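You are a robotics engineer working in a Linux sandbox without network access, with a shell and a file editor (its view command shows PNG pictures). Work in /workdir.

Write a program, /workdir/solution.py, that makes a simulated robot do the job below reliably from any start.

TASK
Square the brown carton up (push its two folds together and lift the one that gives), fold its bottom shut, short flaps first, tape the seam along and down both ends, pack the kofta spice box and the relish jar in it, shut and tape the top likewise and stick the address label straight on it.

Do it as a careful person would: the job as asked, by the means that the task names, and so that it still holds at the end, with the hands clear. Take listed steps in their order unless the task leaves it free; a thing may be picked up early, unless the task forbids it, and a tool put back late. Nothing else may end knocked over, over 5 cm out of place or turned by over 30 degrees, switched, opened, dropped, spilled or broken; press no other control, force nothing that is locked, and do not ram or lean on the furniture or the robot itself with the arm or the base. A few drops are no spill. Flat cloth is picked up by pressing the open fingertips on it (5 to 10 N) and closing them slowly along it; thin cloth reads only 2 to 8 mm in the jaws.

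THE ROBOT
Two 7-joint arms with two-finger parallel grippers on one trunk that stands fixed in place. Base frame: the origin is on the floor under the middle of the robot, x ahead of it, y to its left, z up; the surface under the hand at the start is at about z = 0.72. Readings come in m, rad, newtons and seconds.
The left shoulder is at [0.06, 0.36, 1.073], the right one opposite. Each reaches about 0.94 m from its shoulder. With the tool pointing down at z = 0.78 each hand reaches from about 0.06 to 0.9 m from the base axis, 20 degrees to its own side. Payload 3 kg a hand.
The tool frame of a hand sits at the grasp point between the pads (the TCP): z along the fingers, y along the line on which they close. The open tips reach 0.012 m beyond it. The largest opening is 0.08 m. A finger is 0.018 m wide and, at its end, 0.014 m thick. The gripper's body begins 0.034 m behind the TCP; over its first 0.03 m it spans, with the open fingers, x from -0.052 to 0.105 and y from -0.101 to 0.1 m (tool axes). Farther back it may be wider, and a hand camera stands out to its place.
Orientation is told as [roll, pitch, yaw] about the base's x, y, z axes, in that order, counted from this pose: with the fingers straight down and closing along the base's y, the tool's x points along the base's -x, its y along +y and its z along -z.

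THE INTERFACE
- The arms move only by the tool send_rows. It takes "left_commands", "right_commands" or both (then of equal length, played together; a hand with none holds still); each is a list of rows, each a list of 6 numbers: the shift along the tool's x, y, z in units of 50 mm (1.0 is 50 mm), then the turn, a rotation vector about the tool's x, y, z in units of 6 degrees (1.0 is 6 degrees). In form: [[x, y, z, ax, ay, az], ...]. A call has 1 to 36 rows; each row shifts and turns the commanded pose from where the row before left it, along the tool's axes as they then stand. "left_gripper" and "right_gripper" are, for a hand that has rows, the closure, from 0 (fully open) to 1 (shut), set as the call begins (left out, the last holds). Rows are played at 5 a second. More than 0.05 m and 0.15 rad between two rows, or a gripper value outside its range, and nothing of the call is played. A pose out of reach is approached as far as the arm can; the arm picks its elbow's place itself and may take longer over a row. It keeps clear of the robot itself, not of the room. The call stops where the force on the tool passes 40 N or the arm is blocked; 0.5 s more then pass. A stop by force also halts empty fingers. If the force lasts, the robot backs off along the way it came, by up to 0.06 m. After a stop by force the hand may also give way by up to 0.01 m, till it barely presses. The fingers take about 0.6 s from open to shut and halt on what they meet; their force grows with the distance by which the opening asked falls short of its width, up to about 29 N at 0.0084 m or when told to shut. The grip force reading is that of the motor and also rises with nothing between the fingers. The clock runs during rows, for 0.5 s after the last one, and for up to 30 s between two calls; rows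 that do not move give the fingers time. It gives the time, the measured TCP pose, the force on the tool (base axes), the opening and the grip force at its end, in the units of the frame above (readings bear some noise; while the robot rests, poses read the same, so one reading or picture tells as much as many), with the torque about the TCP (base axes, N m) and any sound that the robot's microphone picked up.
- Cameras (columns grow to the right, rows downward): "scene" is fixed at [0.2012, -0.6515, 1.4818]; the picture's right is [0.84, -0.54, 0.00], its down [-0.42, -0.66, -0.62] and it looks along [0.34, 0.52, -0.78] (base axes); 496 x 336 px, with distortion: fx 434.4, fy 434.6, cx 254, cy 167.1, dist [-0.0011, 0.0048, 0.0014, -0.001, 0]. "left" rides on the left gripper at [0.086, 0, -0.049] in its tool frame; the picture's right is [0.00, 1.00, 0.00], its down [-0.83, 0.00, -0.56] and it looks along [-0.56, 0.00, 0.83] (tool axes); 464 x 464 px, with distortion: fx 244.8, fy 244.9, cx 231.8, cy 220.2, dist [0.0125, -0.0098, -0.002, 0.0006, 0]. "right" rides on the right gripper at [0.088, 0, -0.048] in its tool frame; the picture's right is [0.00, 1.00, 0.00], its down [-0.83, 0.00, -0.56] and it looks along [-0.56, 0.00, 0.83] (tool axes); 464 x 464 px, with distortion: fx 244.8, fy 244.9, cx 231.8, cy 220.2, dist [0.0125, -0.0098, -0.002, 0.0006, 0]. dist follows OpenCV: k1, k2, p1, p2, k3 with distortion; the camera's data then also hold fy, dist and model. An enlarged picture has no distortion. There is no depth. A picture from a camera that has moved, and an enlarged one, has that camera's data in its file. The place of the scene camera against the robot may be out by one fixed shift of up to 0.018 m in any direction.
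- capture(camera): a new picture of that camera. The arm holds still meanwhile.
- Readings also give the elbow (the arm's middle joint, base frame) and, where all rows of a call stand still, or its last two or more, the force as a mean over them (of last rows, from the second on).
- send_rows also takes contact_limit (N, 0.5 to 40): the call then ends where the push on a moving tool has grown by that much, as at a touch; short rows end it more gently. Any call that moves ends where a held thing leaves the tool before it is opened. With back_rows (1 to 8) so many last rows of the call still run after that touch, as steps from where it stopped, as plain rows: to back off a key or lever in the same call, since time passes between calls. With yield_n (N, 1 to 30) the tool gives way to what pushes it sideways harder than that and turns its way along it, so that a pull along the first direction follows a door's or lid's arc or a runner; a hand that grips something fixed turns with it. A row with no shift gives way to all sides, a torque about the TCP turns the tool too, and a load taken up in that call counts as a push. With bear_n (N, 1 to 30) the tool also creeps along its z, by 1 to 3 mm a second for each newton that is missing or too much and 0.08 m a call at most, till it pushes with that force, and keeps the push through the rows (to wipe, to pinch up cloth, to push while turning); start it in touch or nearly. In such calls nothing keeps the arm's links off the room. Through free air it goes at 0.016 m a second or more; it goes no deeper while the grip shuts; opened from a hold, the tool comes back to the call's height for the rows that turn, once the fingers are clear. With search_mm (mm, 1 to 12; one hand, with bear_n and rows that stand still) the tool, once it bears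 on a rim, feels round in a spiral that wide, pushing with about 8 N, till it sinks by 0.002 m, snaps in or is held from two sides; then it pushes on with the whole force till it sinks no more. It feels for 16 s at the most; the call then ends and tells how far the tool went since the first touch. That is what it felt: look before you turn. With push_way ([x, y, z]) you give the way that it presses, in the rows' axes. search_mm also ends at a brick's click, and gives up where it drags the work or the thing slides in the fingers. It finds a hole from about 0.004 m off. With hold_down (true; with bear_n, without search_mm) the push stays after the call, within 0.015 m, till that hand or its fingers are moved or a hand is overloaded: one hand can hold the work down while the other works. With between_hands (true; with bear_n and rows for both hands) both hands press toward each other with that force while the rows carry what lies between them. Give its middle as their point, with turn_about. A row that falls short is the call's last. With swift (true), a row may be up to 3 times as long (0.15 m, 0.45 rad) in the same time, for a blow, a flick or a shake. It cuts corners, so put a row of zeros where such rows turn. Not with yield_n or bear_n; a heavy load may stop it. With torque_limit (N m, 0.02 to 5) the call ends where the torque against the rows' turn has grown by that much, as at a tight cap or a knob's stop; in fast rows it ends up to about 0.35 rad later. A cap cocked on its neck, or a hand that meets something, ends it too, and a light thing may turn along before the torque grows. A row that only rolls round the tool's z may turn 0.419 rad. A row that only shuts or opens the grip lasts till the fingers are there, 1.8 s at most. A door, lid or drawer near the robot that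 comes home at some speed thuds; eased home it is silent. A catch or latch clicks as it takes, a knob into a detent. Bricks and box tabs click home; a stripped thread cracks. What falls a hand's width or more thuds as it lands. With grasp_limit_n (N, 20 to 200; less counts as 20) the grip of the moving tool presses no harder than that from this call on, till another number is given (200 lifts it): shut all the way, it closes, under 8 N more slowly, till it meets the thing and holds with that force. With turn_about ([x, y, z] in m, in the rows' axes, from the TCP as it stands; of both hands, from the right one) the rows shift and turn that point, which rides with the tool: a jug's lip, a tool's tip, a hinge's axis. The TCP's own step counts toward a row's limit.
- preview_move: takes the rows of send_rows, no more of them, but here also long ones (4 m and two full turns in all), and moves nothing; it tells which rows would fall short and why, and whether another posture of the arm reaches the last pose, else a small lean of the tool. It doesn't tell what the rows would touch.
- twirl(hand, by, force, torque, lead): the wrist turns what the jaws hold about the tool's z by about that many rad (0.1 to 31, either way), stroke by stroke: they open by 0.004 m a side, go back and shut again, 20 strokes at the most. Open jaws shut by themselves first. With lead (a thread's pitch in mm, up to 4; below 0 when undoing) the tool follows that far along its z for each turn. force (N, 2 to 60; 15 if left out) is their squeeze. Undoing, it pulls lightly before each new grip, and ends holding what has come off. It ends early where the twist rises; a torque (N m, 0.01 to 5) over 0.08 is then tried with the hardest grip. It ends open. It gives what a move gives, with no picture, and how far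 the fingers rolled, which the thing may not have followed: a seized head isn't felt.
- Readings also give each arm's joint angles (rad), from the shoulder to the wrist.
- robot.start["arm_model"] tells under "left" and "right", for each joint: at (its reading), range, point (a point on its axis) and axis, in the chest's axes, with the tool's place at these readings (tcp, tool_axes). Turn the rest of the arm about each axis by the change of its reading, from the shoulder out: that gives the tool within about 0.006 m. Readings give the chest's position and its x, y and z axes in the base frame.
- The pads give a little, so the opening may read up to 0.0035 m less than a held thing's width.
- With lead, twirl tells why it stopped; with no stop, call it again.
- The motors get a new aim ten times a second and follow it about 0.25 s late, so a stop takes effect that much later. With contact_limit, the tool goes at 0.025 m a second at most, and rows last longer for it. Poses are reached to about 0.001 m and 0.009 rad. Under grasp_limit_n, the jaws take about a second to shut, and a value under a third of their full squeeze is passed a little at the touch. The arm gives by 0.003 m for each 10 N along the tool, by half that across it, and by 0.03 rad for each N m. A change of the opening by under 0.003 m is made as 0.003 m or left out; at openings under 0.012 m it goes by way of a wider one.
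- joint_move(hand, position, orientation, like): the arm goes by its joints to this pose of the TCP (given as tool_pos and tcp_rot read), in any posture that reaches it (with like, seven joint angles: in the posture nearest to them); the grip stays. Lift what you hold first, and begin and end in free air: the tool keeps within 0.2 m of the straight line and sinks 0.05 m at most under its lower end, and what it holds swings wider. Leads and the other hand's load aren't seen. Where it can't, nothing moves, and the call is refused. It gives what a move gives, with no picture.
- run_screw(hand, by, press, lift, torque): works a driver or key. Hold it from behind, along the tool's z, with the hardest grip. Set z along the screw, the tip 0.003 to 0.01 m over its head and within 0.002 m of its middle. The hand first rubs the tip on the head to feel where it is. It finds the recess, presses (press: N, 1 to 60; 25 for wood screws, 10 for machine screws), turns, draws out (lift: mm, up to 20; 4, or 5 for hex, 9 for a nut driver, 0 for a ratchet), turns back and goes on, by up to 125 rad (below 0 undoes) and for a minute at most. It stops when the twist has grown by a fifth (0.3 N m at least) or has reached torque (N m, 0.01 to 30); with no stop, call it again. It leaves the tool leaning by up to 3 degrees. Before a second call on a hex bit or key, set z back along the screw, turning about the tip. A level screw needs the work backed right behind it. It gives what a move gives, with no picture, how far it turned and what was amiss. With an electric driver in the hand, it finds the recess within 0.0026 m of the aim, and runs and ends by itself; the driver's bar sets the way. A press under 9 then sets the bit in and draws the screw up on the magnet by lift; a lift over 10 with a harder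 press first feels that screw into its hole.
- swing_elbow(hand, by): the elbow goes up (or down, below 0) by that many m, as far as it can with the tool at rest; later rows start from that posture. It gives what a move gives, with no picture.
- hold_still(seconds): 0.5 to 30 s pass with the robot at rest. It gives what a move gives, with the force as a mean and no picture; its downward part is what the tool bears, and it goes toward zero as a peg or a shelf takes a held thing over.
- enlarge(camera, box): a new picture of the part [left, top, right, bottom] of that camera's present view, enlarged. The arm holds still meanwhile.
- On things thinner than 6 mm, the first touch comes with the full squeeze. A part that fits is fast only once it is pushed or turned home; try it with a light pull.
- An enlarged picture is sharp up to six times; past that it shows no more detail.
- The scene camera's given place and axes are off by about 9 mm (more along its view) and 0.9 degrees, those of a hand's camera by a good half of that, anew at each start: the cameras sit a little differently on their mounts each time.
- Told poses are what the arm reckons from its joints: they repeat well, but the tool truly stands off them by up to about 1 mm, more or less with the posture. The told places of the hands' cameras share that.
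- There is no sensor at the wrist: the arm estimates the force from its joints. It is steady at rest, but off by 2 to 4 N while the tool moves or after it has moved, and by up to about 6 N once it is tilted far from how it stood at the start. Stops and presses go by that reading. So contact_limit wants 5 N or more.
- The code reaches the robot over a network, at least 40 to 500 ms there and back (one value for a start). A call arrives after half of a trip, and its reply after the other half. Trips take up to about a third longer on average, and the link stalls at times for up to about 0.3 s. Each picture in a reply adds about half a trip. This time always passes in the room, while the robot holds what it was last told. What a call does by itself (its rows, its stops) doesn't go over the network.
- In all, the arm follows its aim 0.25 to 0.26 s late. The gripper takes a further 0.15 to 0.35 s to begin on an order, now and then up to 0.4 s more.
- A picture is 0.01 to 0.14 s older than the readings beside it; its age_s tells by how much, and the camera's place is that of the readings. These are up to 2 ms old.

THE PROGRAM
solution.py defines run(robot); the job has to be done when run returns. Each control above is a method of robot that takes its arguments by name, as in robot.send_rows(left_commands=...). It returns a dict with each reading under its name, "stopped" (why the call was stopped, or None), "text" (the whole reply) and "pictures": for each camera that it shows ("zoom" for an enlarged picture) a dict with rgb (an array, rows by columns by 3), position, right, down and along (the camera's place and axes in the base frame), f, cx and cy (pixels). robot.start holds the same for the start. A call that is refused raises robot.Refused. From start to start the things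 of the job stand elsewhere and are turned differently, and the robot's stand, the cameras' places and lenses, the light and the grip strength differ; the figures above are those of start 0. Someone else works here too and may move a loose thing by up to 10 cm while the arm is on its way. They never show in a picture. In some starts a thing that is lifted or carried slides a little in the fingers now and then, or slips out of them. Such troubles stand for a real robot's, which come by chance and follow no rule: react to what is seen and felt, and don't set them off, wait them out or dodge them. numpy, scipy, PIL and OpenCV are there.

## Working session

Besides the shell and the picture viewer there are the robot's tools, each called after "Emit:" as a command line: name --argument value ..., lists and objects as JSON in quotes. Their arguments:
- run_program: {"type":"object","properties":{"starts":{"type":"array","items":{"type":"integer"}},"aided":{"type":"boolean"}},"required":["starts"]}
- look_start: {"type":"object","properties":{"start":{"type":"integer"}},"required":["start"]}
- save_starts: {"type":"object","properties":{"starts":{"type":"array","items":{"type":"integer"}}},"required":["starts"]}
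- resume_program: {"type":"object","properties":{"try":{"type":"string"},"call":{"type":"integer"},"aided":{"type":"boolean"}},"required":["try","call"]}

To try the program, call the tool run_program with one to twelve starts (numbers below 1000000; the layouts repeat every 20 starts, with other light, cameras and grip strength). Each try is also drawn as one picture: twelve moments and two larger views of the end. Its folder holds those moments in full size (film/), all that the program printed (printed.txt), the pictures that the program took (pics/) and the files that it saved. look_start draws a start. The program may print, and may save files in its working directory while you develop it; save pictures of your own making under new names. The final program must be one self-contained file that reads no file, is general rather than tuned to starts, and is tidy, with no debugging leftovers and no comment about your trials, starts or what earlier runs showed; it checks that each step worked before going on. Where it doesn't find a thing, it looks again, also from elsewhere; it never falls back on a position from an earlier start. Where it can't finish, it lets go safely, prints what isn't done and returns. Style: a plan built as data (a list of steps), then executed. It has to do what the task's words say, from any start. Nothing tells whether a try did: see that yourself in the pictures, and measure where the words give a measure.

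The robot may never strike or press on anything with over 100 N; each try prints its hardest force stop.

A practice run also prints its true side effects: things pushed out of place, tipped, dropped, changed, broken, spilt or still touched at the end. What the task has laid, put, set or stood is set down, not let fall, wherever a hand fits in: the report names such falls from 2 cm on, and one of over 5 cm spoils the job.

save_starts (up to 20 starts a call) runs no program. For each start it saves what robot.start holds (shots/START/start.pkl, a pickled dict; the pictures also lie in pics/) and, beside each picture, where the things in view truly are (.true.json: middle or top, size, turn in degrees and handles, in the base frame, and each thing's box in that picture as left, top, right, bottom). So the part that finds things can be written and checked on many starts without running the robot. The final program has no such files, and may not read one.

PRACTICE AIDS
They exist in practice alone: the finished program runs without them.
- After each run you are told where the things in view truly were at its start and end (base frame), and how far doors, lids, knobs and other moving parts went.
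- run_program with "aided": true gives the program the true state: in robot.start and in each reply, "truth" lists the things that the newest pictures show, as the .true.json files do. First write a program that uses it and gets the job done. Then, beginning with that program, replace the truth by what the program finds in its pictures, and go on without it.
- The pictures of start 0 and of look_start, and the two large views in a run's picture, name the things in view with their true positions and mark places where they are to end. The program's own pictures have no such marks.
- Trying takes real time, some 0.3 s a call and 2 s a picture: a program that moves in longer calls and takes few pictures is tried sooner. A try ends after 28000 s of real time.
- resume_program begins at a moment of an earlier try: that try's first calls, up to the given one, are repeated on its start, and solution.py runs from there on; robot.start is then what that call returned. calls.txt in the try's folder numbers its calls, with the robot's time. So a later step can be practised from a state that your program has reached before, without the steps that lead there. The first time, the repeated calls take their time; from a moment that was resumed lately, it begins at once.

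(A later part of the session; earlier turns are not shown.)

```bash
cd /workdir/dev; ls; wc -l src/*; cat src/a_geom* src/e_arms*
```

```text
base.py
build.py
c2.py
coll.py
dry.py
e1.py
e10.py
e11.py
e12.py
e13.py
e14.py
e15.py
e16.py
e17.py
e18.py
e19.py
e2.py
e20.py
e21.py
e22.py
e23.py
e24.py
e25.py
e26.py
e27.py
e28.py
e29.py
e3.py
e30.py
e31.py
e32.py
e33.py
e34.py
e35.py
e36.py
e37.py
e38.py
e39.py
e4.py
e40.py
e41.py
e42.py
e43.py
e44.py
e45.py
e46.py
e5.py
e6.py
e7.py
e8.py
e9.py
ed.py
ext.py
k1.py
k10.py
k11.py
k12.py
k13.py
k14.py
k2.py
k3.py
k4.py
k5.py
k6.py
k7.py
k8.py
k9.py
kin.py
lay.py
lays.py
lg.sh
lib.py
mont.py
o2.py
ortho.py
sm.py
src
sub.py
t1.py
t2.py
t_flap.py
t_gun.py
tail.py
v1.py
v2.py
v3.py
v4.py
v5.py
v6.py
  188 src/a_geom.py
  239 src/c_view.py
  235 src/d_things.py
  119 src/e_arms.py
  229 src/f_poses.py
  153 src/h_scene.py
  157 src/j_room.py
  122 src/k_erect.py
  154 src/m_close.py
   78 src/p_pack.py
   98 src/y_plan.py
 1772 total
"""Erect a flat carton, tape its bottom, pack it, tape its top and label it, with two arms.

The hand cameras find everything; the job is the list PLAN at the end of this file.
Lengths are in metres, angles in degrees, all in the base frame.
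"""
from collections import Counter
from contextlib import suppress
from functools import lru_cache, partial
from itertools import product
from typing import Callable, NamedTuple

import cv2
import numpy as np
from scipy.ndimage import gaussian_filter1d, map_coordinates
from scipy.optimize import least_squares
from scipy.spatial.transform import Rotation

# ---------------------------------------------------------------- dimensions

TABLE = 0.72
LENGTH, WIDTH, HEIGHT, FLAP, CARD = 0.22, 0.15, 0.101, 0.076, 0.0035   # carton, inside
SIDE, END = WIDTH / 2 + CARD, LENGTH / 2 + CARD          # outer faces, from the middle
SIDE_HINGE, END_HINGE = SIDE - CARD / 2, END - CARD / 2
SHORT_DROP = 0.004                                       # short flaps hinge lower than long ones
RIM_INVERTED = TABLE + FLAP + HEIGHT                     # upper hinges when it stands on its flaps
RIM_UPRIGHT = TABLE + HEIGHT + 0.0015
FLOOR = 0.0045                                           # the long flaps, between the short ones
JAR_RADIUS, JAR_HEIGHT = 0.026, 0.064
BOX_SIZE = np.array([0.085, 0.045, 0.040])
THICKNESS = {"jar": 2 * JAR_RADIUS, "box": BOX_SIZE[1], "gun": 0.0225}     # between the jaws
OPENING = {"jar": 0.072, "box": 0.063, "gun": 0.056, "carton": 0.032}
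LABEL_LENGTH, LABEL_WIDTH, LABEL_Z = 0.114, 0.076, TABLE + 0.075
LABEL_ACROSS = 0.034                                     # its place on the lid, as on the leaflet
TIP = 0.012                                              # fingertips beyond the TCP
SHOULDER = {"left": np.array([0.06, 0.36, 1.073]), "right": np.array([0.06, -0.36, 1.073])}
HANDS = ("left", "right")


class Trouble(Exception):
    """Something did not go as planned."""


def require(condition, complaint):
    if not condition:
        raise Trouble(complaint)


# ---------------------------------------------------------------- geometry

X, Y, Z = np.eye(3)
FINGERS_DOWN = np.diag([-1.0, 1.0, -1.0])


def vec(*values):
    return np.array(values, float)


def unit(v):
    return v / np.linalg.norm(v)


def sin(angle):
    return np.sin(np.radians(angle))


def cos(angle):
    return np.cos(np.radians(angle))


def turn(axis, angle):
    return Rotation.from_rotvec(unit(axis) * np.radians(angle)).as_matrix()


def heading(yaw):
    return vec(cos(yaw), sin(yaw), 0)


def yaw_of(way):
    return np.degrees(np.arctan2(way[1], way[0]))


def wrap(angle, period=360):
    return (angle + period / 2) % period - period / 2


class Pose(NamedTuple):
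    """Place and axes of a tool."""
    p: np.ndarray
    R: np.ndarray

    def moved(self, shift):
        return Pose(self.p + shift, self.R)

    def raised(self, rise):
        return self.moved(Z * rise)

    def at_height(self, z):
        return self.raised(z - self.p[2])


class Place(NamedTuple):
    """Where a thing stands on the table; `along` is its long axis."""
    x: float
    y: float
    yaw: float = 0.0

    @property
    def along(self):
        return heading(self.yaw)

    @property
    def across(self):
        return heading(self.yaw + 90)

    @property
    def axes(self):
        return np.column_stack([self.along, self.across, Z])

    def at(self, along=0.0, across=0.0, z=TABLE):
        return vec(self.x, self.y, z) + self.along * along + self.across * across

    def shifted(self, along, across=0.0, yaw=0.0):
        return Place(*self.at(along, across)[:2], self.yaw + yaw)

    def distance(self, other):
        return np.hypot(self.x - other.x, self.y - other.y)


def hand_axes(camera_way, lean_way=None, lean=0.0):
    """Tool axes: fingers down and the camera towards camera_way, then leaned towards lean_way."""
    upright = np.column_stack([camera_way, np.cross(-Z, camera_way), -Z])
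    return turn(np.cross(Z, camera_way if lean_way is None else lean_way), lean) @ upright


def tip_at(point, R):
    """The pose that has the middle of the fingertips' end face at the point."""
    return Pose(point - R[:, 2] * TIP, R)


def touching(point, normal, R):
    """The pose in which the leading edge of the shut fingertips touches a surface at the point."""
    lead = np.clip(8 * (R.T @ -normal)[:2], -1, 1) * (0.009, 0.014)
    return Pose(point - R @ vec(*lead, TIP), R)


def flap_ways(out, angle):
    """Direction from the hinge to the edge, and the outer normal, of a flap folded in by the angle."""
    return Z * cos(angle) - out * sin(angle), out * cos(angle) + Z * sin(angle)


class Block(NamedTuple):
    """A box in space."""
    centre: np.ndarray
    axes: np.ndarray
    half: np.ndarray

    @classmethod
    def spanning(cls, origin, axes, *ranges):
        low, high = np.array(ranges, float).T
        return cls(origin + axes @ (low + high) / 2, axes, (high - low) / 2)

    @classmethod
    def standing(cls, place, *ranges):
        return cls.spanning(place.at(), place.axes, *ranges)

    def distance(self, points):
        beyond = np.abs((points - self.centre) @ self.axes) - self.half
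        return np.linalg.norm(np.maximum(beyond, 0), axis=-1) + np.minimum(beyond.max(-1), 0)

    def points(self, spacing=0.016):
        lines = [np.linspace(-h, h, int(np.ceil(2 * h / spacing)) + 1) for h in self.half]
        grid = np.stack(np.meshgrid(*lines), -1).reshape(-1, 3)
        return self.centre + grid[np.isclose(np.abs(grid), self.half).any(1)] @ self.axes.T

    def faces(self):
        u, v, w = (self.axes * self.half).T
        return [quad(self.centre + s * c - a - b, 2 * a, 2 * b)
                for a, b, c in ((u, v, w), (v, w, u), (w, u, v)) for s in (-1, 1)]


def quad(corner, one, other):
    return np.array([corner, corner + one, corner + one + other, corner + other])


def disc(centre, radius, corners=20):
    angles = np.arange(corners) * 360 / corners
    return centre + radius * np.column_stack([cos(angles), sin(angles), 0 * angles])


# ---------------------------------------------------------------- the arms

CAMERA = Pose(vec(0.087, 0, -0.0485), turn(Y, -34.26) @ turn(Z, 90))      # in tool axes


def viewpoint(eye, target, yaw):
    """The hand pose that puts its camera at the eye, looking at the target."""
    along = unit(target - eye)
    right = unit(heading(yaw + 90) - along * (heading(yaw + 90) @ along))
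    R = np.column_stack([right, np.cross(along, right), along]) @ CAMERA.R.T
    return Pose(eye - R @ CAMERA.p, R)


def twist_and_lean(hand, pose):
    """A pose's yaw, counted within the wrist's range, and the lean that comes on top of it."""
    axis = np.cross(-Z, pose.R[:, 2])
    lean = axis * np.arctan2(np.linalg.norm(axis), -pose.R[2, 2]) / max(np.linalg.norm(axis), 1e-9)
    middle = yaw_of(pose.p - SHOULDER[hand]) + (45 if hand == "right" else -45)
    yaw = middle + wrap(yaw_of(-Rotation.from_rotvec(-lean).apply(pose.R[:, 0])) - middle)
    return yaw, turn(Z, -yaw) @ lean


def glide(hand, start, end, count=8):
    """Poses from start to end that turn the wrist the way round that it can go."""
    (yaw0, lean0), (yaw1, lean1) = twist_and_lean(hand, start), twist_and_lean(hand, end)
    return [Pose(start.p + (end.p - start.p) * t, turn(Z, yaw0 + (yaw1 - yaw0) * t)
                 @ Rotation.from_rotvec(lean0 + (lean1 - lean0) * t).as_matrix() @ FINGERS_DOWN)
            for t in np.arange(1, count + 1) / count]


class Arms:
    """Sends the hands along poses and keeps their latest readings."""

    def __init__(self, robot):
        self.robot, self.reply, self.heard = robot, robot.start, ""
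        self.aim = {hand: self.pose(hand) for hand in HANDS}

    def pose(self, hand):
        R = Rotation.from_euler("xyz", self.reply[hand + "_tcp_rot"]).as_matrix() @ FINGERS_DOWN
        return Pose(vec(*self.reply[hand + "_tool_pos"]), R)

    def force(self, hand):
        return vec(*self.reply[hand + "_wrist_force"])

    def width(self, hand):
        return self.reply[hand + "_width"]

    def order(self, control, **arguments):
        try:
            self.reply = getattr(self.robot, control)(**arguments)
        except self.robot.Refused as refusal:
            self.aim = {hand: self.pose(hand) for hand in HANDS}
            raise Trouble(str(refusal)) from None

    def rows_for(self, paths, step, spin):
        rows = {hand: [] for hand in paths}
        for ends in zip(*paths.values()):
            legs = [(end.p - self.aim[hand].p, Rotation.from_matrix(self.aim[hand].R.T @ end.R).as_rotvec(degrees=True))
                    for hand, end in zip(paths, ends)]
            count = int(max(max(np.linalg.norm(shift) / step, np.linalg.norm(twist) / spin) for shift, twist in legs)) + 1
            for hand, end, (shift, twist) in zip(paths, ends, legs):
                for k in range(count):
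                    R = self.aim[hand].R @ Rotation.from_rotvec(twist * k / count, degrees=True).as_matrix()
                    rows[hand].append(np.concatenate([R.T @ shift / 0.05, twist / 6]) / count)
                self.aim[hand] = end
        return rows

    def follow(self, paths, grips, step=0.048, spin=8.4, rest=0, **options):
        """Plays the hands' paths together. True if a touch that was asked for ended them."""
        rows = {hand: np.array(own + [np.zeros(6)] * rest) for hand, own in self.rows_for(paths, step, spin).items()}
        options.update({hand + "_gripper": grip for hand, grip in zip(paths, grips) if grip is not None})
        for first in range(0, max(map(len, rows.values())), 36):
            self.order("send_rows", **{hand + "_commands": own[first:first + 36].tolist() for hand, own in rows.items()}, **options)
            lines = self.reply["text"].splitlines()
            self.heard += " ".join(line for line in lines if line.startswith("heard"))
            fault = self.reply["stopped"] or next((line for line in lines if "out of reach" in line), None)
            if fault:
                self.aim.update({hand: self.pose(hand) for hand in paths})
                if "as much as was asked" in fault:
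                    return True
                raise Trouble(fault)
        return False

    def go(self, hand, *poses, grip=None, **options):
        return self.follow({hand: poses or [self.aim[hand]]}, [grip], **options)

    def go_both(self, *pairs, grips=(None, None), **options):
        """Each pair is a pose for the left hand and one for the right; None keeps a hand where it is."""
        paths = {hand: [self.aim[hand]] for hand in HANDS}
        for pair in pairs:
            for hand, pose in zip(HANDS, pair):
                paths[hand].append(paths[hand][-1] if pose is None else pose)
        return self.follow({hand: path[1:] for hand, path in paths.items()}, grips, **options)

    def fly(self, hand, pose, *then, **options):
        return self.go(hand, *glide(hand, self.aim[hand], pose), *then, **options)

    def fly_both(self, pair, *then, **options):
        glides = [glide(hand, self.aim[hand], pose) for hand, pose in zip(HANDS, pair)]
        return self.go_both(*zip(*glides), *then, **options)

    def rise(self, *hands, height=1.03, **options):
        """Takes the hands (or both) straight up to the height, if they are under it."""
        low = [hand for hand in hands or HANDS if self.aim[hand].p[2] < height - 0.001]
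        if low:
            self.follow({hand: [self.aim[hand].at_height(height)] for hand in low}, (), **options)

    def twist(self, hand):
        """How far the upper arm is twisted, which happens bit by bit as the hand travels."""
        return abs(np.degrees(self.reply[hand + "_joint angles"][2]))

    def take_posture(self, hand, joints):
        angles = Rotation.from_matrix(self.aim[hand].R @ FINGERS_DOWN).as_euler("xyz")
        self.order("joint_move", hand=hand, position=self.aim[hand].p.tolist(), orientation=angles.tolist(), like=joints)
        self.aim[hand] = self.pose(hand)

    def picture(self, hand):
        return self.robot.capture(camera=hand)["pictures"][hand]
```

```bash
cd /workdir/dev; cat src/f_poses* src/h_scene*
```

```text
# ---------------------------------------------------------------- where the hands go

DRIFT = 0.068                                                    # how far the carton slides while it is squared
GUN_GRIP = Pose(vec(-0.032, -0.0172, -0.003), FINGERS_DOWN)      # the hand, in the gun's axes


def pitched(way, pitch):
    """Tool axes with the fingers pointing that way and down by the pitch, one above the other."""
    return hand_axes(np.cross(Z, way), -way, 90 - pitch)


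def squaring(base, angle, push, lift=0.0):
    """The fingertips at the two folds of the carton, which lies on a wall at `base` and is opened by the angle."""
    behind = CARD * sin(angle)
    if angle > 45:                                               # the rising wall must miss the left gripper
        behind = max(behind, 0.038 + CARD * sin(angle) - (0.059 - CARD * cos(angle)) * cos(angle) / sin(angle))
    low = np.interp(angle, (15, 30, 50), (0.003, 0.0045, 0.006))
    left = base.at(push - LENGTH / 2 - behind, 0, TABLE + low)
    right = base.at(LENGTH / 2 + WIDTH * cos(angle) - push, 0, TABLE + CARD + WIDTH * sin(angle) + lift)
    return [Pose(point - R @ vec(-0.009, 0, TIP), R)
            for point, R in ((left, hand_axes(-base.along, lean=5)), (right, hand_axes(base.along, lean=4)))]


def drifted(flat, angle):
    """The carton is slid to the right as it opens, so that it has room to lean over to the left."""
    return flat.shifted(np.interp(angle, (30, 50, 90), (0, 0.04, 0.085)))


def roof_pinch(lying, shear):
    """The left hand round the edge of the lying carton's uppermost bottom flap."""
    edge = lying.at(WIDTH * cos(shear), -HEIGHT / 2 - FLAP, TABLE + 1.5 * CARD + WIDTH * sin(shear))
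    R = pitched(lying.across, 45)
    return Pose(edge + R @ vec(0, 0.011, 0.010), R)


def lifted_by_roof(pinch, lying):
    """The way up from there, on which the carton swings round to hang."""
    return [Pose(pinch.p + (Z + lying.across * 0.6) * rise, pitched(lying.across, pitch))
            for rise, pitch in ((0.08, 45), (0.12, 55), (0.15, 75), (0.15, 90))]


class Flap(NamedTuple):
    """An upper flap: the middle of its hinge, the way out of the carton and how far it is folded in."""
    hinge: np.ndarray
    out: np.ndarray
    angle: float

    @classmethod
    def of(cls, carton, rim, which, angle=0.0):
        out, short = heading(carton.yaw + 90 * (which - 1)), which in (FAR_END, NEAR_END)
        return cls(carton.at(z=rim - SHORT_DROP * short) + out * (END_HINGE if short else SIDE_HINGE), out, angle)

    def pinch(self, camera_side):
        """The fingers round the middle of the flap's edge."""
        way, _ = flap_ways(self.out, self.angle)
        return Pose(self.hinge + way * (FLAP - 0.011), hand_axes(np.cross(self.out, Z) * camera_side, -self.out, self.angle))

    def on_edge(self, angle, R, push=0.0015):
        """The fingertips' end face on the flap's edge."""
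        way, _ = flap_ways(self.out, angle)
        return tip_at(self.hinge + way * FLAP + self.out * CARD / 2 + R[:, 2] * push, R)

    def on_face(self, angle, radius, R, face=1, gap=0.0):
        """A fingertip on the flap's outer (1) or inner (-1) face."""
        way, normal = flap_ways(self.out, angle)
        return touching(self.hinge + way * radius + face * normal * (CARD / 2 + gap), face * normal, R)

    def beside_edge(self, angle, gap=0.0):
        """The side of the nearly upright fingers against the flap's edge."""
        way, _ = flap_ways(self.out, angle)
        return Pose(self.hinge + way * FLAP + self.out * (0.011 + gap), hand_axes(self.out, lean=8))


def gun_on(carton, rim, along, up, pitch, grip=GUN_GRIP):
    """The right hand when the gun's roller is at that place over the seam, its handle raised by the pitch."""
    nose = carton.along * cos(pitch) - Z * sin(pitch)
    axes = np.column_stack([nose, np.cross(-carton.across, nose), -carton.across])
    return Pose(carton.at(along, 0, rim + up) + axes @ (grip.p - GUN_ROLLER), axes @ grip.R)


def astride_seam(carton, rim, along):
    """The left hand with one open finger on each long flap."""
    return Pose(carton.at(along, 0, rim + 0.006), hand_axes(carton.along * np.sign(along)))


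def gun_blocks(hand, grip=GUN_GRIP):
    """The gun in the hand, as boxes."""
    axes = hand.R @ grip.R.T
    origin = hand.p - axes @ grip.p - axes @ (Z * GUN_Z)
    return [Block(origin + axes @ b.centre, axes @ b.axes, b.half) for b in blocks_of("gun", Place(0, 0))]


def skimming(start, end):
    """The way from one pose of the hand to another on which the gun stays just over the table."""
    return [pose.raised(TABLE + 0.03 - min(block.points(1)[:, 2].min() for block in gun_blocks(pose)))
            for pose in glide("right", start, end)]


def squeezing(pivot, roll, push):
    """Both hands, nearly level, pressing on the long walls at the pivot (a place and its height)."""
    place, z = pivot
    up = turn(place.across, roll) @ Z
    poses = []
    for out, slant in ((place.across, 8 + roll / 6), (-place.across, 8)):
        fingers = -out * cos(slant) - up * sin(slant)
        camera = up * cos(slant) - out * sin(slant)
        R = np.column_stack([camera, np.cross(fingers, camera), fingers])
        poses.append(tip_at(place.at(z=z) + out * (SIDE - push + 0.009 * abs(sin(slant))), R))
    return poses


def quarter_turn(start, end, corner, push=0.006):
    """The squeezed carton turned by 90 degrees, its lowest edge (along, below the pivot) just over the table."""
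    pairs = [squeezing(start, -90, push)]
    for angle in np.linspace(0, 90, 16):
        place = Place(*(vec(*start[0]) + (vec(*end[0]) - start[0]) * angle / 90))
        pairs.append(squeezing((place, TABLE + 0.01 + corner[0] * sin(angle) + corner[1] * cos(angle)), angle - 90, push))
    return pairs + [squeezing(end, 0, push)]


def flip_turns(carton, goal):
    """Start, end and lowest edge of the two quarter turns that bring the inverted carton upright at the goal."""
    midway = goal._replace(yaw=min(goal.yaw, 12))
    return [((carton.shifted(-0.035), TABLE + 0.13), (midway.shifted(0.04), TABLE + END + 0.035), (END + 0.035, 0.13)),
            ((midway.shifted(0.002), TABLE + END + 0.02), (goal.shifted(0.02), TABLE + 0.087), (0.087, END + 0.02))]


def moving_grasps(name, place):
    """Ways to take a thing off the table, the plainest first."""
    if name == "gun":
        return [Pose(place.at(z=GUN_Z) + place.axes @ GUN_GRIP.p, place.axes @ GUN_GRIP.R)]
    if name == "jar":
        return [Pose(place.at(z=TABLE + 0.055), hand_axes(heading(yaw))) for yaw in range(0, 360, 20)]
    return [Pose(place.at(along * end, 0, TABLE + 0.037), hand_axes(place.along * end, lean=lean))
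            for along, lean in ((0, 0), (-0.015, 0), (0.015, 0), (-0.02, -25), (0.02, 15)) for end in (1, -1)]


def packing_grasp(name, place, camera_way, floor=0.0):
    """The hand on the jar or the box, leaning so that it can reach the carton's floor."""
    ahead, z, lean = (0.0, 0.052, 34) if name == "jar" else (0.005, 0.033, 34)
    return Pose(place.at(z=TABLE + floor + z) + camera_way * ahead, hand_axes(camera_way, lean=-lean))


def packing_grasps(name, place):
    ways = [heading(yaw) for yaw in range(0, 360, 20)] if name == "jar" else [place.along, -place.along]
    return [packing_grasp(name, place, way) for way in ways]


# ---------------------------------------------------------------- room to work in

@lru_cache
def hand_shape(opening):
    return np.concatenate([block.points() for block in hand_blocks(Pose(np.zeros(3), np.eye(3)), opening)])


def hand_points(poses, opening=0.0):
    return np.concatenate([pose.p + hand_shape(opening) @ pose.R.T for pose in poses])


def face_points(faces):
    u, v = np.reshape(np.meshgrid(*[np.linspace(0, 1, 14)] * 2), (2, -1, 1))
    return np.concatenate([face[0] + u * (face[1] - face[0]) + v * (face[3] - face[0]) for face in faces])


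def underside(*clouds):
    """The lowest of the points over each bit of the table."""
    points = np.concatenate(clouds)
    points = points[np.argsort(points[:, 2])]
    _, first = np.unique(np.floor(points[:, :2] / 0.012) @ (1, 1000), return_index=True)
    return points[first]


def placed(points, place):
    return place.at(z=0) + points @ place.axes.T


def clearance(points, blocks):
    """The least gap between the points and the blocks, up to 0.05."""
    low, high = points.min(0), points.max(0)
    near = [b for b in blocks if np.linalg.norm(b.centre - np.clip(b.centre, low, high)) < np.linalg.norm(b.half) + 0.05]
    return min([0.05] + [block.distance(points).min() for block in near])


def reach_margin(hand, poses):
    """How far the poses stay within the arm's reach, the wrist's turn and clear of the other arm's shoulder."""
    margins = []
    for pose in poses:
        wrist = pose.p - pose.R[:, 2] * 0.21
        stretch = np.linalg.norm(wrist - SHOULDER[hand])
        twist = twist_and_lean(hand, pose)[0] - yaw_of(pose.p - SHOULDER[hand]) - (45 if hand == "right" else -45)
        margins += [stretch - 0.3, 0.775 - stretch, (155 - abs(twist)) / 1000,
                    np.linalg.norm(wrist - SHOULDER[hand] * (1, -1, 1)) - 0.225]
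    return min(margins)


def sheet_room(*places):
    """The flat carton at those places, counted as thick so that an overlap with anything shows in full."""
    points = underside(*[face_points(lying_faces(place)) for place in places])
    return np.concatenate([points, points + Z * 0.022])


def squaring_room():
    """What the hands and the carton sweep through while it is squared and stood up, in the flat carton's axes."""
    flat = Place(0, 0)
    lying = flat.shifted(DRIFT)
    pinch = roof_pinch(lying, 88)
    hands = [pose for angle in (2, 15, 30, 50, 90) for pose in squaring(drifted(flat, angle), angle, -0.01)]
    return np.concatenate([sheet_room(flat), underside(hand_points(hands + [pinch, pinch.moved(-Y * 0.045)], 0.056),
                                                       face_points(lying_faces((*lying, 110)) + lying_faces((*lying, 137))))])


def standing_room():
    return underside(face_points(standing_faces((0, 0, 0, 75, *OPEN), RIM_INVERTED)),
                     face_points(standing_faces((0, 0, -35, 90, *OPEN), RIM_INVERTED)))


def taping_extremes(carton, rim):
    return [gun_on(carton, rim, *way) for way in ((0.14, -0.06, 92), (-0.133, 0, 41), (-0.133, -0.06, 58))]


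def working_room(yaw):
    """The same for all that is done to the carton at its working place, which has that yaw."""
    carton = Place(0, 0, yaw)
    hands = [pose for turning in flip_turns(carton, carton) for pair in quarter_turn(*turning, -0.015)[1::4] for pose in pair]
    guns = taping_extremes(carton, RIM_UPRIGHT)
    return underside(hand_points(hands, 0.048), hand_points(guns, 0.022),
                     face_points(standing_faces((*carton, 90, *OPEN), RIM_INVERTED)),
                     *[block.points() for pose in guns for block in gun_blocks(pose)])

# ---------------------------------------------------------------- what is where

KEEPER = {"carton": "right", "gun": "right", "leaflet": "right", "label": "left", "jar": "left", "box": "left"}
PARK = {"left": Pose(vec(0.40, 0.25, 1.08), hand_axes(heading(135))),
        "right": Pose(vec(0.45, -0.52, 1.08), hand_axes(heading(-135)))}
PARK_JOINTS = {"left": [0.31, -0.61, 0.0, 2.63, 0.0, 1.12, -0.47], "right": [-0.39, -0.39, 0.0, 2.45, 0.0, 1.08, -1.18]}
ASIDE = Pose(vec(0.3, 0.68, 1.1), hand_axes(-X))       # the left hand, while the right works on its side


class Job:
    """The arms, and what their cameras have shown so far."""

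    def __init__(self, robot):
        self.arms = Arms(robot)
        self.mounts = {hand: np.zeros(6) for hand in HANDS}
        self.greys = dict.fromkeys(HANDS)
        self.table = None
        self.places, self.shapes = {}, {}          # of the things on the table
        self.spots = {}                            # where the carton is to be squared, stood up and worked on
        self.needed = None                         # points of the room that this takes
        self.rim = None                            # height of the carton's upper hinges, once it stands
        self.shear, self.flaps = 2.0, OPEN         # the angle between its walls, and those of its upper flaps
        self.inside = None                         # how it looked inside when the last thing had been packed
        self.seen_done = set()                     # the things found, the seams taped, the things packed, the label stuck
        self.held = None                           # what is held, by which hand, and a pose to set it down in

    @property
    def carton(self):
        return self.places["carton"]

    def flap(self, which):
        return Flap.of(self.carton, self.rim, which, self.flaps[which])

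    def note(self, name, place, shape=None):
        self.places[name], self.shapes[name] = place, shape or blocks_of(name, place)

    def blocks_besides(self, *names):
        return [block for name, shape in self.shapes.items() if name not in names for block in shape]

    def table_margin(self, points):
        """How far the points lie inside the table's front and left edges."""
        return (((points - self.table.at()) @ self.table.axes)[..., :2] * (1, -1)).min()

    def untwist(self):
        """Brings the elbows back on top, where they keep clear of each other."""
        twisted = [hand for hand in HANDS if self.arms.twist(hand) > 40]
        if twisted:
            self.arms.rise()
            self.arms.fly_both([PARK[hand] for hand in HANDS])
        for hand in twisted:
            self.arms.take_posture(hand, PARK_JOINTS[hand])

    def look(self, hand):
        view = View(self.arms.picture(hand), self.mounts[hand], self.greys[hand])
        self.greys[hand] = view.grey
        for each in HANDS:
            view.hide(hand_blocks(self.arms.pose(each), self.arms.width(each), whole=each != hand))
        return view

    def look_from(self, hand, pose):
        self.arms.fly(hand, pose, rest=1)
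        return self.look(hand)

    def seek(self, name, views=(), near=None, roughly=False):
        """Finds a thing in the views; failing that, from one lookout after another."""
        hand = KEEPER[name]
        side = 1 if hand == "left" else -1
        lookouts = [viewpoint(vec(x, y * side - 0.1, 1.17), vec(x + 0.12, y * side - 0.1, TABLE), 0)
                    for x, y in ((0.36, 0.2), (0.58, 0.2), (0.55, 0.42), (0.36, 0.42))]
        others = [face for block in self.blocks_besides(name) for face in block.faces()]
        place = find(name, views, near, others, roughly) if views else None
        for lookout in lookouts:
            if place is None:
                self.arms.rise()
                self.arms.fly_both([lookout if each == hand else PARK[each] for each in HANDS], rest=1)
                place = find(name, [self.look(hand)], None, others, roughly)
        require(place, f"the {name} is nowhere to be seen")
        self.note(name, place)
        return place

    def confirm(self, name, hand):
        """Places the thing more exactly from close by. If it has been moved, looks for it and gives up the move."""
        before = self.places[name]
        values, found = fit_outline([self.look(hand)], LOOKS[name].outline, before, (0.01, 0.01, 5), (20, 12, 7, 4, 2.5))
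        if found < 0.25 or before.distance(Place(*values)) > 0.012:
            self.arms.rise(hand, rest=1)
            self.seek(name, [self.look(hand)], near=before)
            raise Trouble(f"the {name} is not where it was")
        self.note(name, Place(*values))

    def watch(self, target, yaws=(135, -105)):
        """A view of the target from either side."""
        self.arms.rise(height=target[2] + 0.12)
        self.arms.fly_both([Pose(target + heading(yaw) * 0.17 + Z * 0.23, hand_axes(heading(yaw))) for yaw in yaws],
                           grips=(0, 0), rest=1)
        return [self.look(hand) for hand in HANDS]

    def measure_lying(self, guess, shear):
        """Places the carton that lies on its side, and finds how far it is opened."""
        views = self.watch(guess.at(z=TABLE + 0.17))
        values, found = max((fit_outline(views, LYING, (*guess, start), (0.03, 0.03, 10, 15), (20, 12, 7, 4, 2.5))
                             for start in (shear, 55, 20)), key=lambda fit: fit[1])
        require(found > 0.3, "the carton doesn't lie as expected")
        place, self.shear = Place(*values[:3]), values[3]
        self.note("carton", place, [Block.standing(place, (-0.115, 0.15), (-0.127, 0.127), (0, 0.16))])

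    def measure_standing(self, flaps=None, guess=None, views=None):
        """Places the standing carton, and finds the angles of its walls and upper flaps. Returns the views."""
        guess, flaps = guess or self.carton, self.flaps if flaps is None else flaps
        views = views or self.watch(guess.at(z=self.rim))
        values, found = fit_standing(views, self.rim, guess, self.shear, flaps)
        if found < 0.5:
            chart = Chart(guess.x + vec(-0.3, 0.3), guess.y + vec(-0.3, 0.3), 0.005)
            rough, _ = chart.best_place(chart.mean(views, lambda v: v.card, self.rim - 0.02) ** 2,
                                        lambda p: [quad(p.at(-END, -SIDE), p.along * 2 * END, p.across * 2 * SIDE)],
                                        guess.yaw + np.arange(-40, 41, 8))
            values, found = max((values, found), fit_standing(views, self.rim, rough, self.shear, flaps), key=lambda fit: fit[1])
        require(found > 0.3, "the carton doesn't stand as expected")
        place, self.shear, self.flaps = Place(*values[:3]), values[3], values[4:]
        self.note("carton", place, [standing_block(place, self.rim, -min(self.flaps))])
        return views

    def find_carton(self):
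        if self.rim:
            self.measure_standing()
        elif self.shear > 6:
            self.measure_lying(self.carton, self.shear)
        else:
            middle = self.carton.at(0.075)
            middle[0] = min(middle[0], 0.68)
            self.arms.rise()
            self.seek("carton", [self.look_from("right", viewpoint(middle + vec(-0.11, 0, 0.36), middle, 0))], near=self.carton)


def survey(job):
    """Finds all things, and from several views of two of them, how the cameras sit on their mounts."""
    arms = job.arms
    job.shapes.clear()
    arms.fly_both([viewpoint(vec(0.42, y, 1.2), vec(0.56, y, TABLE), 0) for y in (0.12, -0.4)], grips=(0, 0), rest=1)
    views = {hand: [job.look(hand)] for hand in HANDS}
    carton = job.seek("carton", views["left"] + views["right"], roughly=True)
    label = job.seek("label", views["left"], roughly=True)
    for hand, side, target in (("right", 1, carton.at(0.075)), ("left", -1, (carton.at(-0.1) + label.at()) / 2)):
        target[0] = min(target[0], 0.66)
        for yaw, offset in ((0, vec(-0.12, 0.02, 0.33)), (90, vec(-0.03, -0.11, 0.36)), (160, vec(0.06, -0.05, 0.36))):
            views[hand].append(job.look_from(hand, viewpoint(target + offset * (1, side, 1), target, yaw * side)))
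        arms.fly(hand, PARK[hand])
        job.mounts[hand] = fit_mount(views[hand], [(LYING, carton), (LABEL, label)])
    job.table = find_table(views["left"] + views["right"])
    for name in ("carton", "label", "gun", "leaflet", "jar", "box"):
        job.seek(name, views["left"] + views["right"] if name == "leaflet" else views[KEEPER[name]])
    job.seen_done.add("survey")
```

```bash
cd /workdir/dev; cat src/j_room* src/k_erect*
```

```text
# ---------------------------------------------------------------- steps: making room

def choose_spots(job):
    """Picks the places where the carton is squared, stood up and worked on: in reach and clear of what must stay."""
    fixed = job.blocks_besides("carton", "jar", "box")
    flat, sweep, sheet = job.carton, squaring_room(), sheet_room(Place(0, 0))

    def for_squaring(place):
        left, right = zip(*[squaring(drifted(place, angle), angle, 0) for angle in (2, 90, 137)])
        pinch = roof_pinch(place.shifted(DRIFT), 88)
        pinches = [pinch.moved(-place.across * 0.04), *lifted_by_roof(pinch, place)]
        reach = min(reach_margin("left", [*left[:2], *pinches]), reach_margin("right", right))
        support = job.table_margin(np.array([place.at(along, -HEIGHT / 2) for along in (-0.12, 0.27)])) - 0.02
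        way = clearance(placed(sheet, Place(*(vec(*place) + flat) / 2)), fixed) + 0.012
        return min(clearance(placed(sweep, place), fixed), reach, support, way, 0.015) - 0.03 * place.distance(flat)

    def for_standing(place):
        reach = reach_margin("left", [Flap.of(place, RIM_INVERTED, LEFT_SIDE).pinch(-1).raised(0.05)])
        support = job.table_margin(place.at()) - 0.14
        return min(clearance(placed(stand, place), fixed), reach, support, 0.025) - 0.02 * place.distance(work)

    def for_working(place):
        reach = min(reach_margin("right", taping_extremes(place, RIM_INVERTED) + taping_extremes(place, RIM_UPRIGHT)),
                    reach_margin("left", [astride_seam(place, RIM_INVERTED, 0.05).raised(0.13)]))
        support = job.table_margin(place.at()) - 0.12
        room = clearance(place.at(z=0) + rooms[place.yaw], fixed)
        handle = np.linalg.norm((place.at(-0.332) - SHOULDER["right"])[:2]) - 0.11
        return min(room, reach, support, handle, 0.02) - 0.0004 * place.yaw - 0.02 * abs(place.y + 0.16)

    rooms, stand = {yaw: working_room(yaw) for yaw in (15, 20, 25, 30)}, standing_room()
    work = max((Place(*p) for p in product(np.arange(0.45, 0.6, 0.01), np.arange(-0.25, -0.07, 0.015), rooms)), key=for_working)
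    job.spots = {
        "square": max((flat.shifted(*shift) for shift in product(np.arange(-8, 9) * 0.015, np.arange(-12, 4) * 0.015)), key=for_squaring),
        "stand": max((Place(x, y, -90) for x, y in product(np.arange(0.44, 0.62, 0.02), np.arange(-0.24, 0, 0.02))), key=for_standing),
        "work": work, "flat": flat}
    job.needed = underside(placed(sweep, job.spots["square"]), placed(sheet, flat), placed(stand, job.spots["stand"]),
                           placed(sheet, Place(*(vec(*job.spots["square"]) + flat) / 2)), work.at(z=0) + rooms[work.yaw])


def grasp_margin(name, hand, pose, blocks):
    """The room and reach that a hand has to spare when it takes the thing in that pose."""
    reach = reach_margin(hand, [pose, pose.raised(0.2)])
    return reach if reach < -0.01 else min(reach, 0.025, clearance(hand_points([pose], OPENING[name]), blocks))


def best_grasp(job, name, hand, poses):
    """The easiest of the poses, and its margin."""
    margins = [grasp_margin(name, hand, pose, job.blocks_besides(name)) for pose in poses]
    efforts = [0.00004 * abs(twist_and_lean(hand, pose)[0] - (60 if hand == "right" else -70))
               + 0.1 * np.linalg.norm(pose.p - job.places[name].at()) for pose in poses]
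    best = np.argmax(np.subtract(margins, efforts))
    return poses[best], margins[best]


def handy(job, name, place):
    """The margin with which the right hand can take the thing from that place when the carton stands open."""
    blocks = job.blocks_besides(name, "box", "carton") + [standing_block(job.carton if job.rim else job.spots["work"], RIM_UPRIGHT, 50)]
    return max(grasp_margin(name, "right", pose, blocks) for pose in packing_grasps(name, place)[::2 if name == "jar" else 1])


def take(job, name, hand, grasps):
    """Looks at the thing from just above, takes it and lifts it. Returns the grasp."""
    arms = job.arms
    pose, margin = best_grasp(job, name, hand, grasps(name, job.places[name]))
    require(margin > -0.008, f"the {hand} hand can't get at the {name}")
    arms.rise(hand)
    arms.fly(hand, pose.at_height(1.03), pose.raised(0.14), grip=1 - OPENING[name] / 0.08, rest=1)
    for height in (0.06, 0.0):
        job.confirm(name, hand)
        pose = min(grasps(name, job.places[name]), key=lambda other: np.abs(other.R - pose.R).sum() + 10 * np.linalg.norm(other.p - pose.p))
        touched = arms.go(hand, pose.raised(height), rest=1, **({} if height else {"contact_limit": 12}))
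        require(not touched, f"the hand met something on its way down to the {name}")
    job.held = (name, hand, pose)
    arms.go(hand, grip=1, rest=4)
    del job.shapes[name]
    require(abs(arms.width(hand) - THICKNESS[name]) < 0.007, f"the {name} is not properly between the fingers")
    if name == "gun":
        measure_gun_grip(job)
    arms.go(hand, pose.raised(0.03), step=0.015)
    return pose


def set_down(job, pose):
    """Lowers what is held until it stands, and lets go."""
    arms, (name, hand, _) = job.arms, job.held
    job.held = (name, hand, pose)
    if arms.aim[hand].p[2] > pose.p[2] + 0.025:
        arms.go(hand, pose.raised(0.02), step=0.03)
    with suppress(Trouble):
        arms.go(hand, pose.raised(-0.002), contact_limit=8)
    arms.go(hand, grip=1 - OPENING[name] / 0.08, rest=4)
    job.held = None


def relocate(job, name):
    """Moves the jar or the box out of the way, if possible to where the right hand gets at it."""
    arms, others = job.arms, job.blocks_besides(name)
    fellow = job.places["box" if name == "jar" else "jar"]

    def freedom(place):
        points = np.concatenate([block.points(0.03) for block in blocks_of(name, place)])
        return min(clearance(job.needed, blocks_of(name, place)), clearance(points, others), job.table_margin(points) - 0.02,
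                   place.distance(fellow) - 0.13, 0.025)

    def releases(spot):
        turns = [turn(Z, spot.yaw - start.yaw + yaw) for yaw in range(0, 360, 60 if name == "jar" else 180)]
        return [Pose(spot.at() + T @ (grasp.p - start.at()), T @ grasp.R) for T in turns]

    def worth(spot):
        room = max(grasp_margin(name, hand, pose, others) for pose in releases(spot))
        return 3 * min(room, 0.012) + np.clip(handy(job, name, spot), 0, 0.02) - 0.02 * spot.distance(start)

    spots = [Place(*p) for p in product(np.arange(0.34, 0.72, 0.03), np.arange(0.0, 0.46, 0.03), (0,) if name == "jar" else (0, 45, 90, 135))]
    spots = [spot for spot in spots if freedom(spot) > 0.02] or [max(spots, key=freedom)]
    hand = max(HANDS, key=lambda hand: min(best_grasp(job, name, hand, moving_grasps(name, job.places[name]))[1], 0.006))
    arms.rise()
    arms.fly_both([PARK["left"] if hand == "left" else ASIDE, PARK["right"]])
    grasp = take(job, name, hand, moving_grasps)
    start = job.places[name]
    spot = max(spots, key=worth)
    pose, _ = best_grasp(job, name, hand, releases(spot))
    lift = 0.095 if clearance(hand_points(glide(hand, grasp, pose), 0.08) + Z * 0.04, job.shapes["carton"]) > 0.01 else 0.21
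    arms.go(hand, grasp.raised(lift), step=0.03)
    arms.fly(hand, pose.raised(lift), step=0.035)
    job.places[name] = spot
    set_down(job, pose)
    arms.go(hand, pose.raised(0.14), rest=1)
    job.seek(name, [job.look(hand)], near=spot)
    arms.rise(hand)


def misplaced(job, name):
    """Whether the thing stands in the way, or where it can't be taken for packing."""
    in_the_way = not job.rim and clearance(job.needed, job.shapes[name]) < 0.012
    return in_the_way or handy(job, name, job.places[name]) < 0.006


def arrange(job, name):
    """Moves the thing if it is misplaced; before the box, the jar if that stands close to it."""
    if name == "box" and misplaced(job, "box") and job.places["jar"].distance(job.places["box"]) < 0.125:
        relocate(job, "jar")
    if misplaced(job, name):
        relocate(job, name)


def room_is_clear(job):
    planned = job.spots and min(job.carton.distance(job.spots[spot]) for spot in ("flat", "square")) < 0.03
    return job.shear > 6 or planned and min(clearance(job.needed, job.shapes[name]) for name in ("jar", "box")) > 0.006


def clear_room(job):
    """Decides where the work is to be done, and puts the jar and the box aside where needed."""
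    choose_spots(job)
    arrange(job, "jar")
    arrange(job, "box")
    job.arms.fly_both([PARK[hand] for hand in HANDS])

# ---------------------------------------------------------------- steps: erecting the carton

def slide_flat(job):
    """Drags the flat carton, under the right fingertips, to where there is room to square it."""
    arms, flat, goal = job.arms, job.carton, job.spots["square"]
    press = tip_at(flat.at(0.075, 0, TABLE + 2 * CARD), hand_axes(-flat.across))
    arms.rise()
    arms.fly("right", press.raised(0.2), grip=0, rest=1)
    job.confirm("carton", "right")
    arms.go("right", press.raised(0.02))
    arms.go("right", press.raised(-0.003), step=0.006, rest=1)
    arms.go("right", press.moved(goal.at() - flat.at()).raised(-0.003), step=0.012, rest=1)
    job.note("carton", goal)
    job.find_carton()


def square_up(job):
    """Pushes the two folds together, lifts the one that gives and bends it past square, so that it stays."""
    arms, flat, start = job.arms, job.carton, job.shear
    lying = flat.shifted(DRIFT)

    def opening(angle):
        push = np.interp(angle, (4, 12, 20, 30, 45), (0.013, 0.009, 0.006, 0.004, 0.003))
        return squaring(drifted(flat, angle), angle, push, np.interp(angle, (20, 60, 85), (0, -0.001, -0.003)))

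    def bearing_down(angle):
        return squaring(lying, angle, 0.003, np.interp(angle, (95, 120, 137), (-0.006, -0.003, -0.001)))[1]

    beside = squaring(flat, start, -0.008)
    arms.rise()
    arms.fly_both([pose.at_height(0.98) for pose in beside], [pose.raised(0.04) for pose in beside], grips=(0.3, 0.3), rest=1)
    values, found = fit_outline([job.look(hand) for hand in HANDS], LYING, (*flat, start), (0.01, 0.01, 5, 1), (20, 12, 7, 4))
    require(found > 0.25 and flat.distance(Place(*values[:3])) < 0.01, "the carton is not where it was")
    require(not arms.go_both(beside, contact_limit=10), "a finger came down on the flat carton")
    job.shear = 20
    arms.go_both(opening(start), step=0.003, rest=2)
    arms.go_both(*[opening(angle) for angle in (*np.arange(3, 20, 1.5), *np.arange(21, 91, 3)) if angle > start], step=0.01)
    arms.go("right", bearing_down(84), step=0.002, rest=1)
    left = arms.aim["left"].moved(-flat.along * 0.025)
    arms.go("left", left, step=0.005)
    arms.go("left", left.moved(Z * 0.3 - flat.along * 0.05))
    arms.go("right", *map(bearing_down, np.linspace(87, 136, 17)), step=0.01, rest=2)
    arms.go("right", *[squaring(lying, angle, 0.002, 0.001)[1] for angle in np.linspace(133, 88, 12)], step=0.012)
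    arms.go("right", arms.aim["right"].moved(flat.along * 0.02 + Z * 0.08))
    job.measure_lying(lying, 88)


def stand_up(job):
    """Lifts the lying carton by a flap, so that it swings bottom up, and stands it on its top flaps."""
    arms, lying = job.arms, job.carton
    pinch = roof_pinch(lying, job.shear)
    before = pinch.moved(-lying.across * 0.04)
    arms.fly_both([before.raised(0.13), PARK["right"]], (before, None), grips=(0.5, 0))
    arms.go("left", pinch, step=0.015, rest=1)
    arms.go("left", pinch.raised(0.015), grip=1, step=0.003, rest=1)
    require(arms.width("left") > 0.0012, "the fingers missed the flap")
    rest = Flap.of(job.spots["stand"], RIM_INVERTED, LEFT_SIDE).pinch(-1)
    job.held = ("carton", "left", rest)
    arms.go("left", *lifted_by_roof(pinch, lying), step=0.015, spin=5)
    arms.fly("left", rest.raised(0.04), step=0.02, spin=6)
    set_down(job, rest)
    job.rim, job.shear = RIM_INVERTED, 77
    job.measure_standing(guess=job.spots["stand"])


def fold_short_flaps_together(job):
    """Both hands fold the bottom's short flaps in at once, which also trues the carton."""
    arms = job.arms
    flaps = job.flap(NEAR_END), job.flap(FAR_END)

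    def pushing(angle, gap=0.0):
        radius = np.interp(angle, (20, 45, 90, 120), (0.06, 0.04, 0.029, 0.031))
        return [flap.on_face(angle, radius, hand_axes(flap.out, lean=55), gap=gap) for flap in flaps]

    ready = pushing(0, 0.03)
    arms.fly_both([Pose(pose.p + Z * 0.1 + flap.out * 0.03, hand_axes(flap.out, lean=30)) for pose, flap in zip(ready, flaps)],
                  ready, grips=(1, 1))
    arms.go_both(*map(pushing, np.arange(0, 121, 5)), step=0.01, rest=3)
    arms.go_both(*map(pushing, (95, 70, 40)), step=0.015)
    arms.go_both([arms.aim[hand].moved(Z * 0.05 + flap.out * 0.05) for hand, flap in zip(HANDS, flaps)])
    job.shear = 88
    job.measure_standing((0, 60, 0, 60))


def turn_to_work(job):
    """Lifts the carton by a long flap and sets it down where the tape gun can run along it."""
    arms, goal = job.arms, job.spots["work"]
    flap = max(job.flap(RIGHT_SIDE), job.flap(LEFT_SIDE), key=lambda flap: flap.out @ (Y - X))
    pinch, rest = flap.pinch(1), Flap.of(goal, RIM_INVERTED, LEFT_SIDE, flap.angle).pinch(1)
    arms.fly_both([pinch.raised(0.07), PARK["right"]], grips=(0.6, 0))
    arms.go("left", pinch, step=0.02)
    arms.go("left", grip=1, rest=4)
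    require(arms.width("left") > 0.0012, "the fingers missed the flap")
    job.held = ("carton", "left", rest)
    arms.go("left", pinch.raised(0.03), step=0.012)
    arms.fly("left", rest.raised(0.03), step=0.015, spin=5)
    set_down(job, rest)
    job.measure_standing(guess=goal)


def at_work_place(job):
    goal = job.spots["work"]
    return job.carton.distance(goal) < 0.015 and abs(job.carton.yaw - goal.yaw) < 6 or min(job.flaps[::2]) > 20


def turn_over(job):
    """Both hands squeeze the carton and turn it upright, in two quarter turns."""
    arms, goal = job.arms, job.spots["work"]
    turns = flip_turns(job.carton, goal)
    ready = squeezing(turns[0][0], -90, -0.015)
    arms.fly_both([pose.raised(0.2) for pose in ready], ready, grips=(0.4, 0.4))
    for start, end, corner in turns:
        first, *turning, last = quarter_turn(start, end, corner)
        arms.go_both(squeezing(start, -90, -0.015))
        arms.go_both(first, step=0.006, rest=1)
        arms.go_both(*turning, step=0.018, spin=7)
        arms.go_both(last, step=0.004, rest=1)
        arms.go_both(squeezing(end, 0, -0.015), step=0.01)
    job.rim = RIM_UPRIGHT
    arms.go_both(*[[pose.at_height(1.05) for pose in squeezing(end, roll, -0.045)] for roll in (0, -30, -60, -90)])
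    job.measure_standing(OPEN, goal)
```

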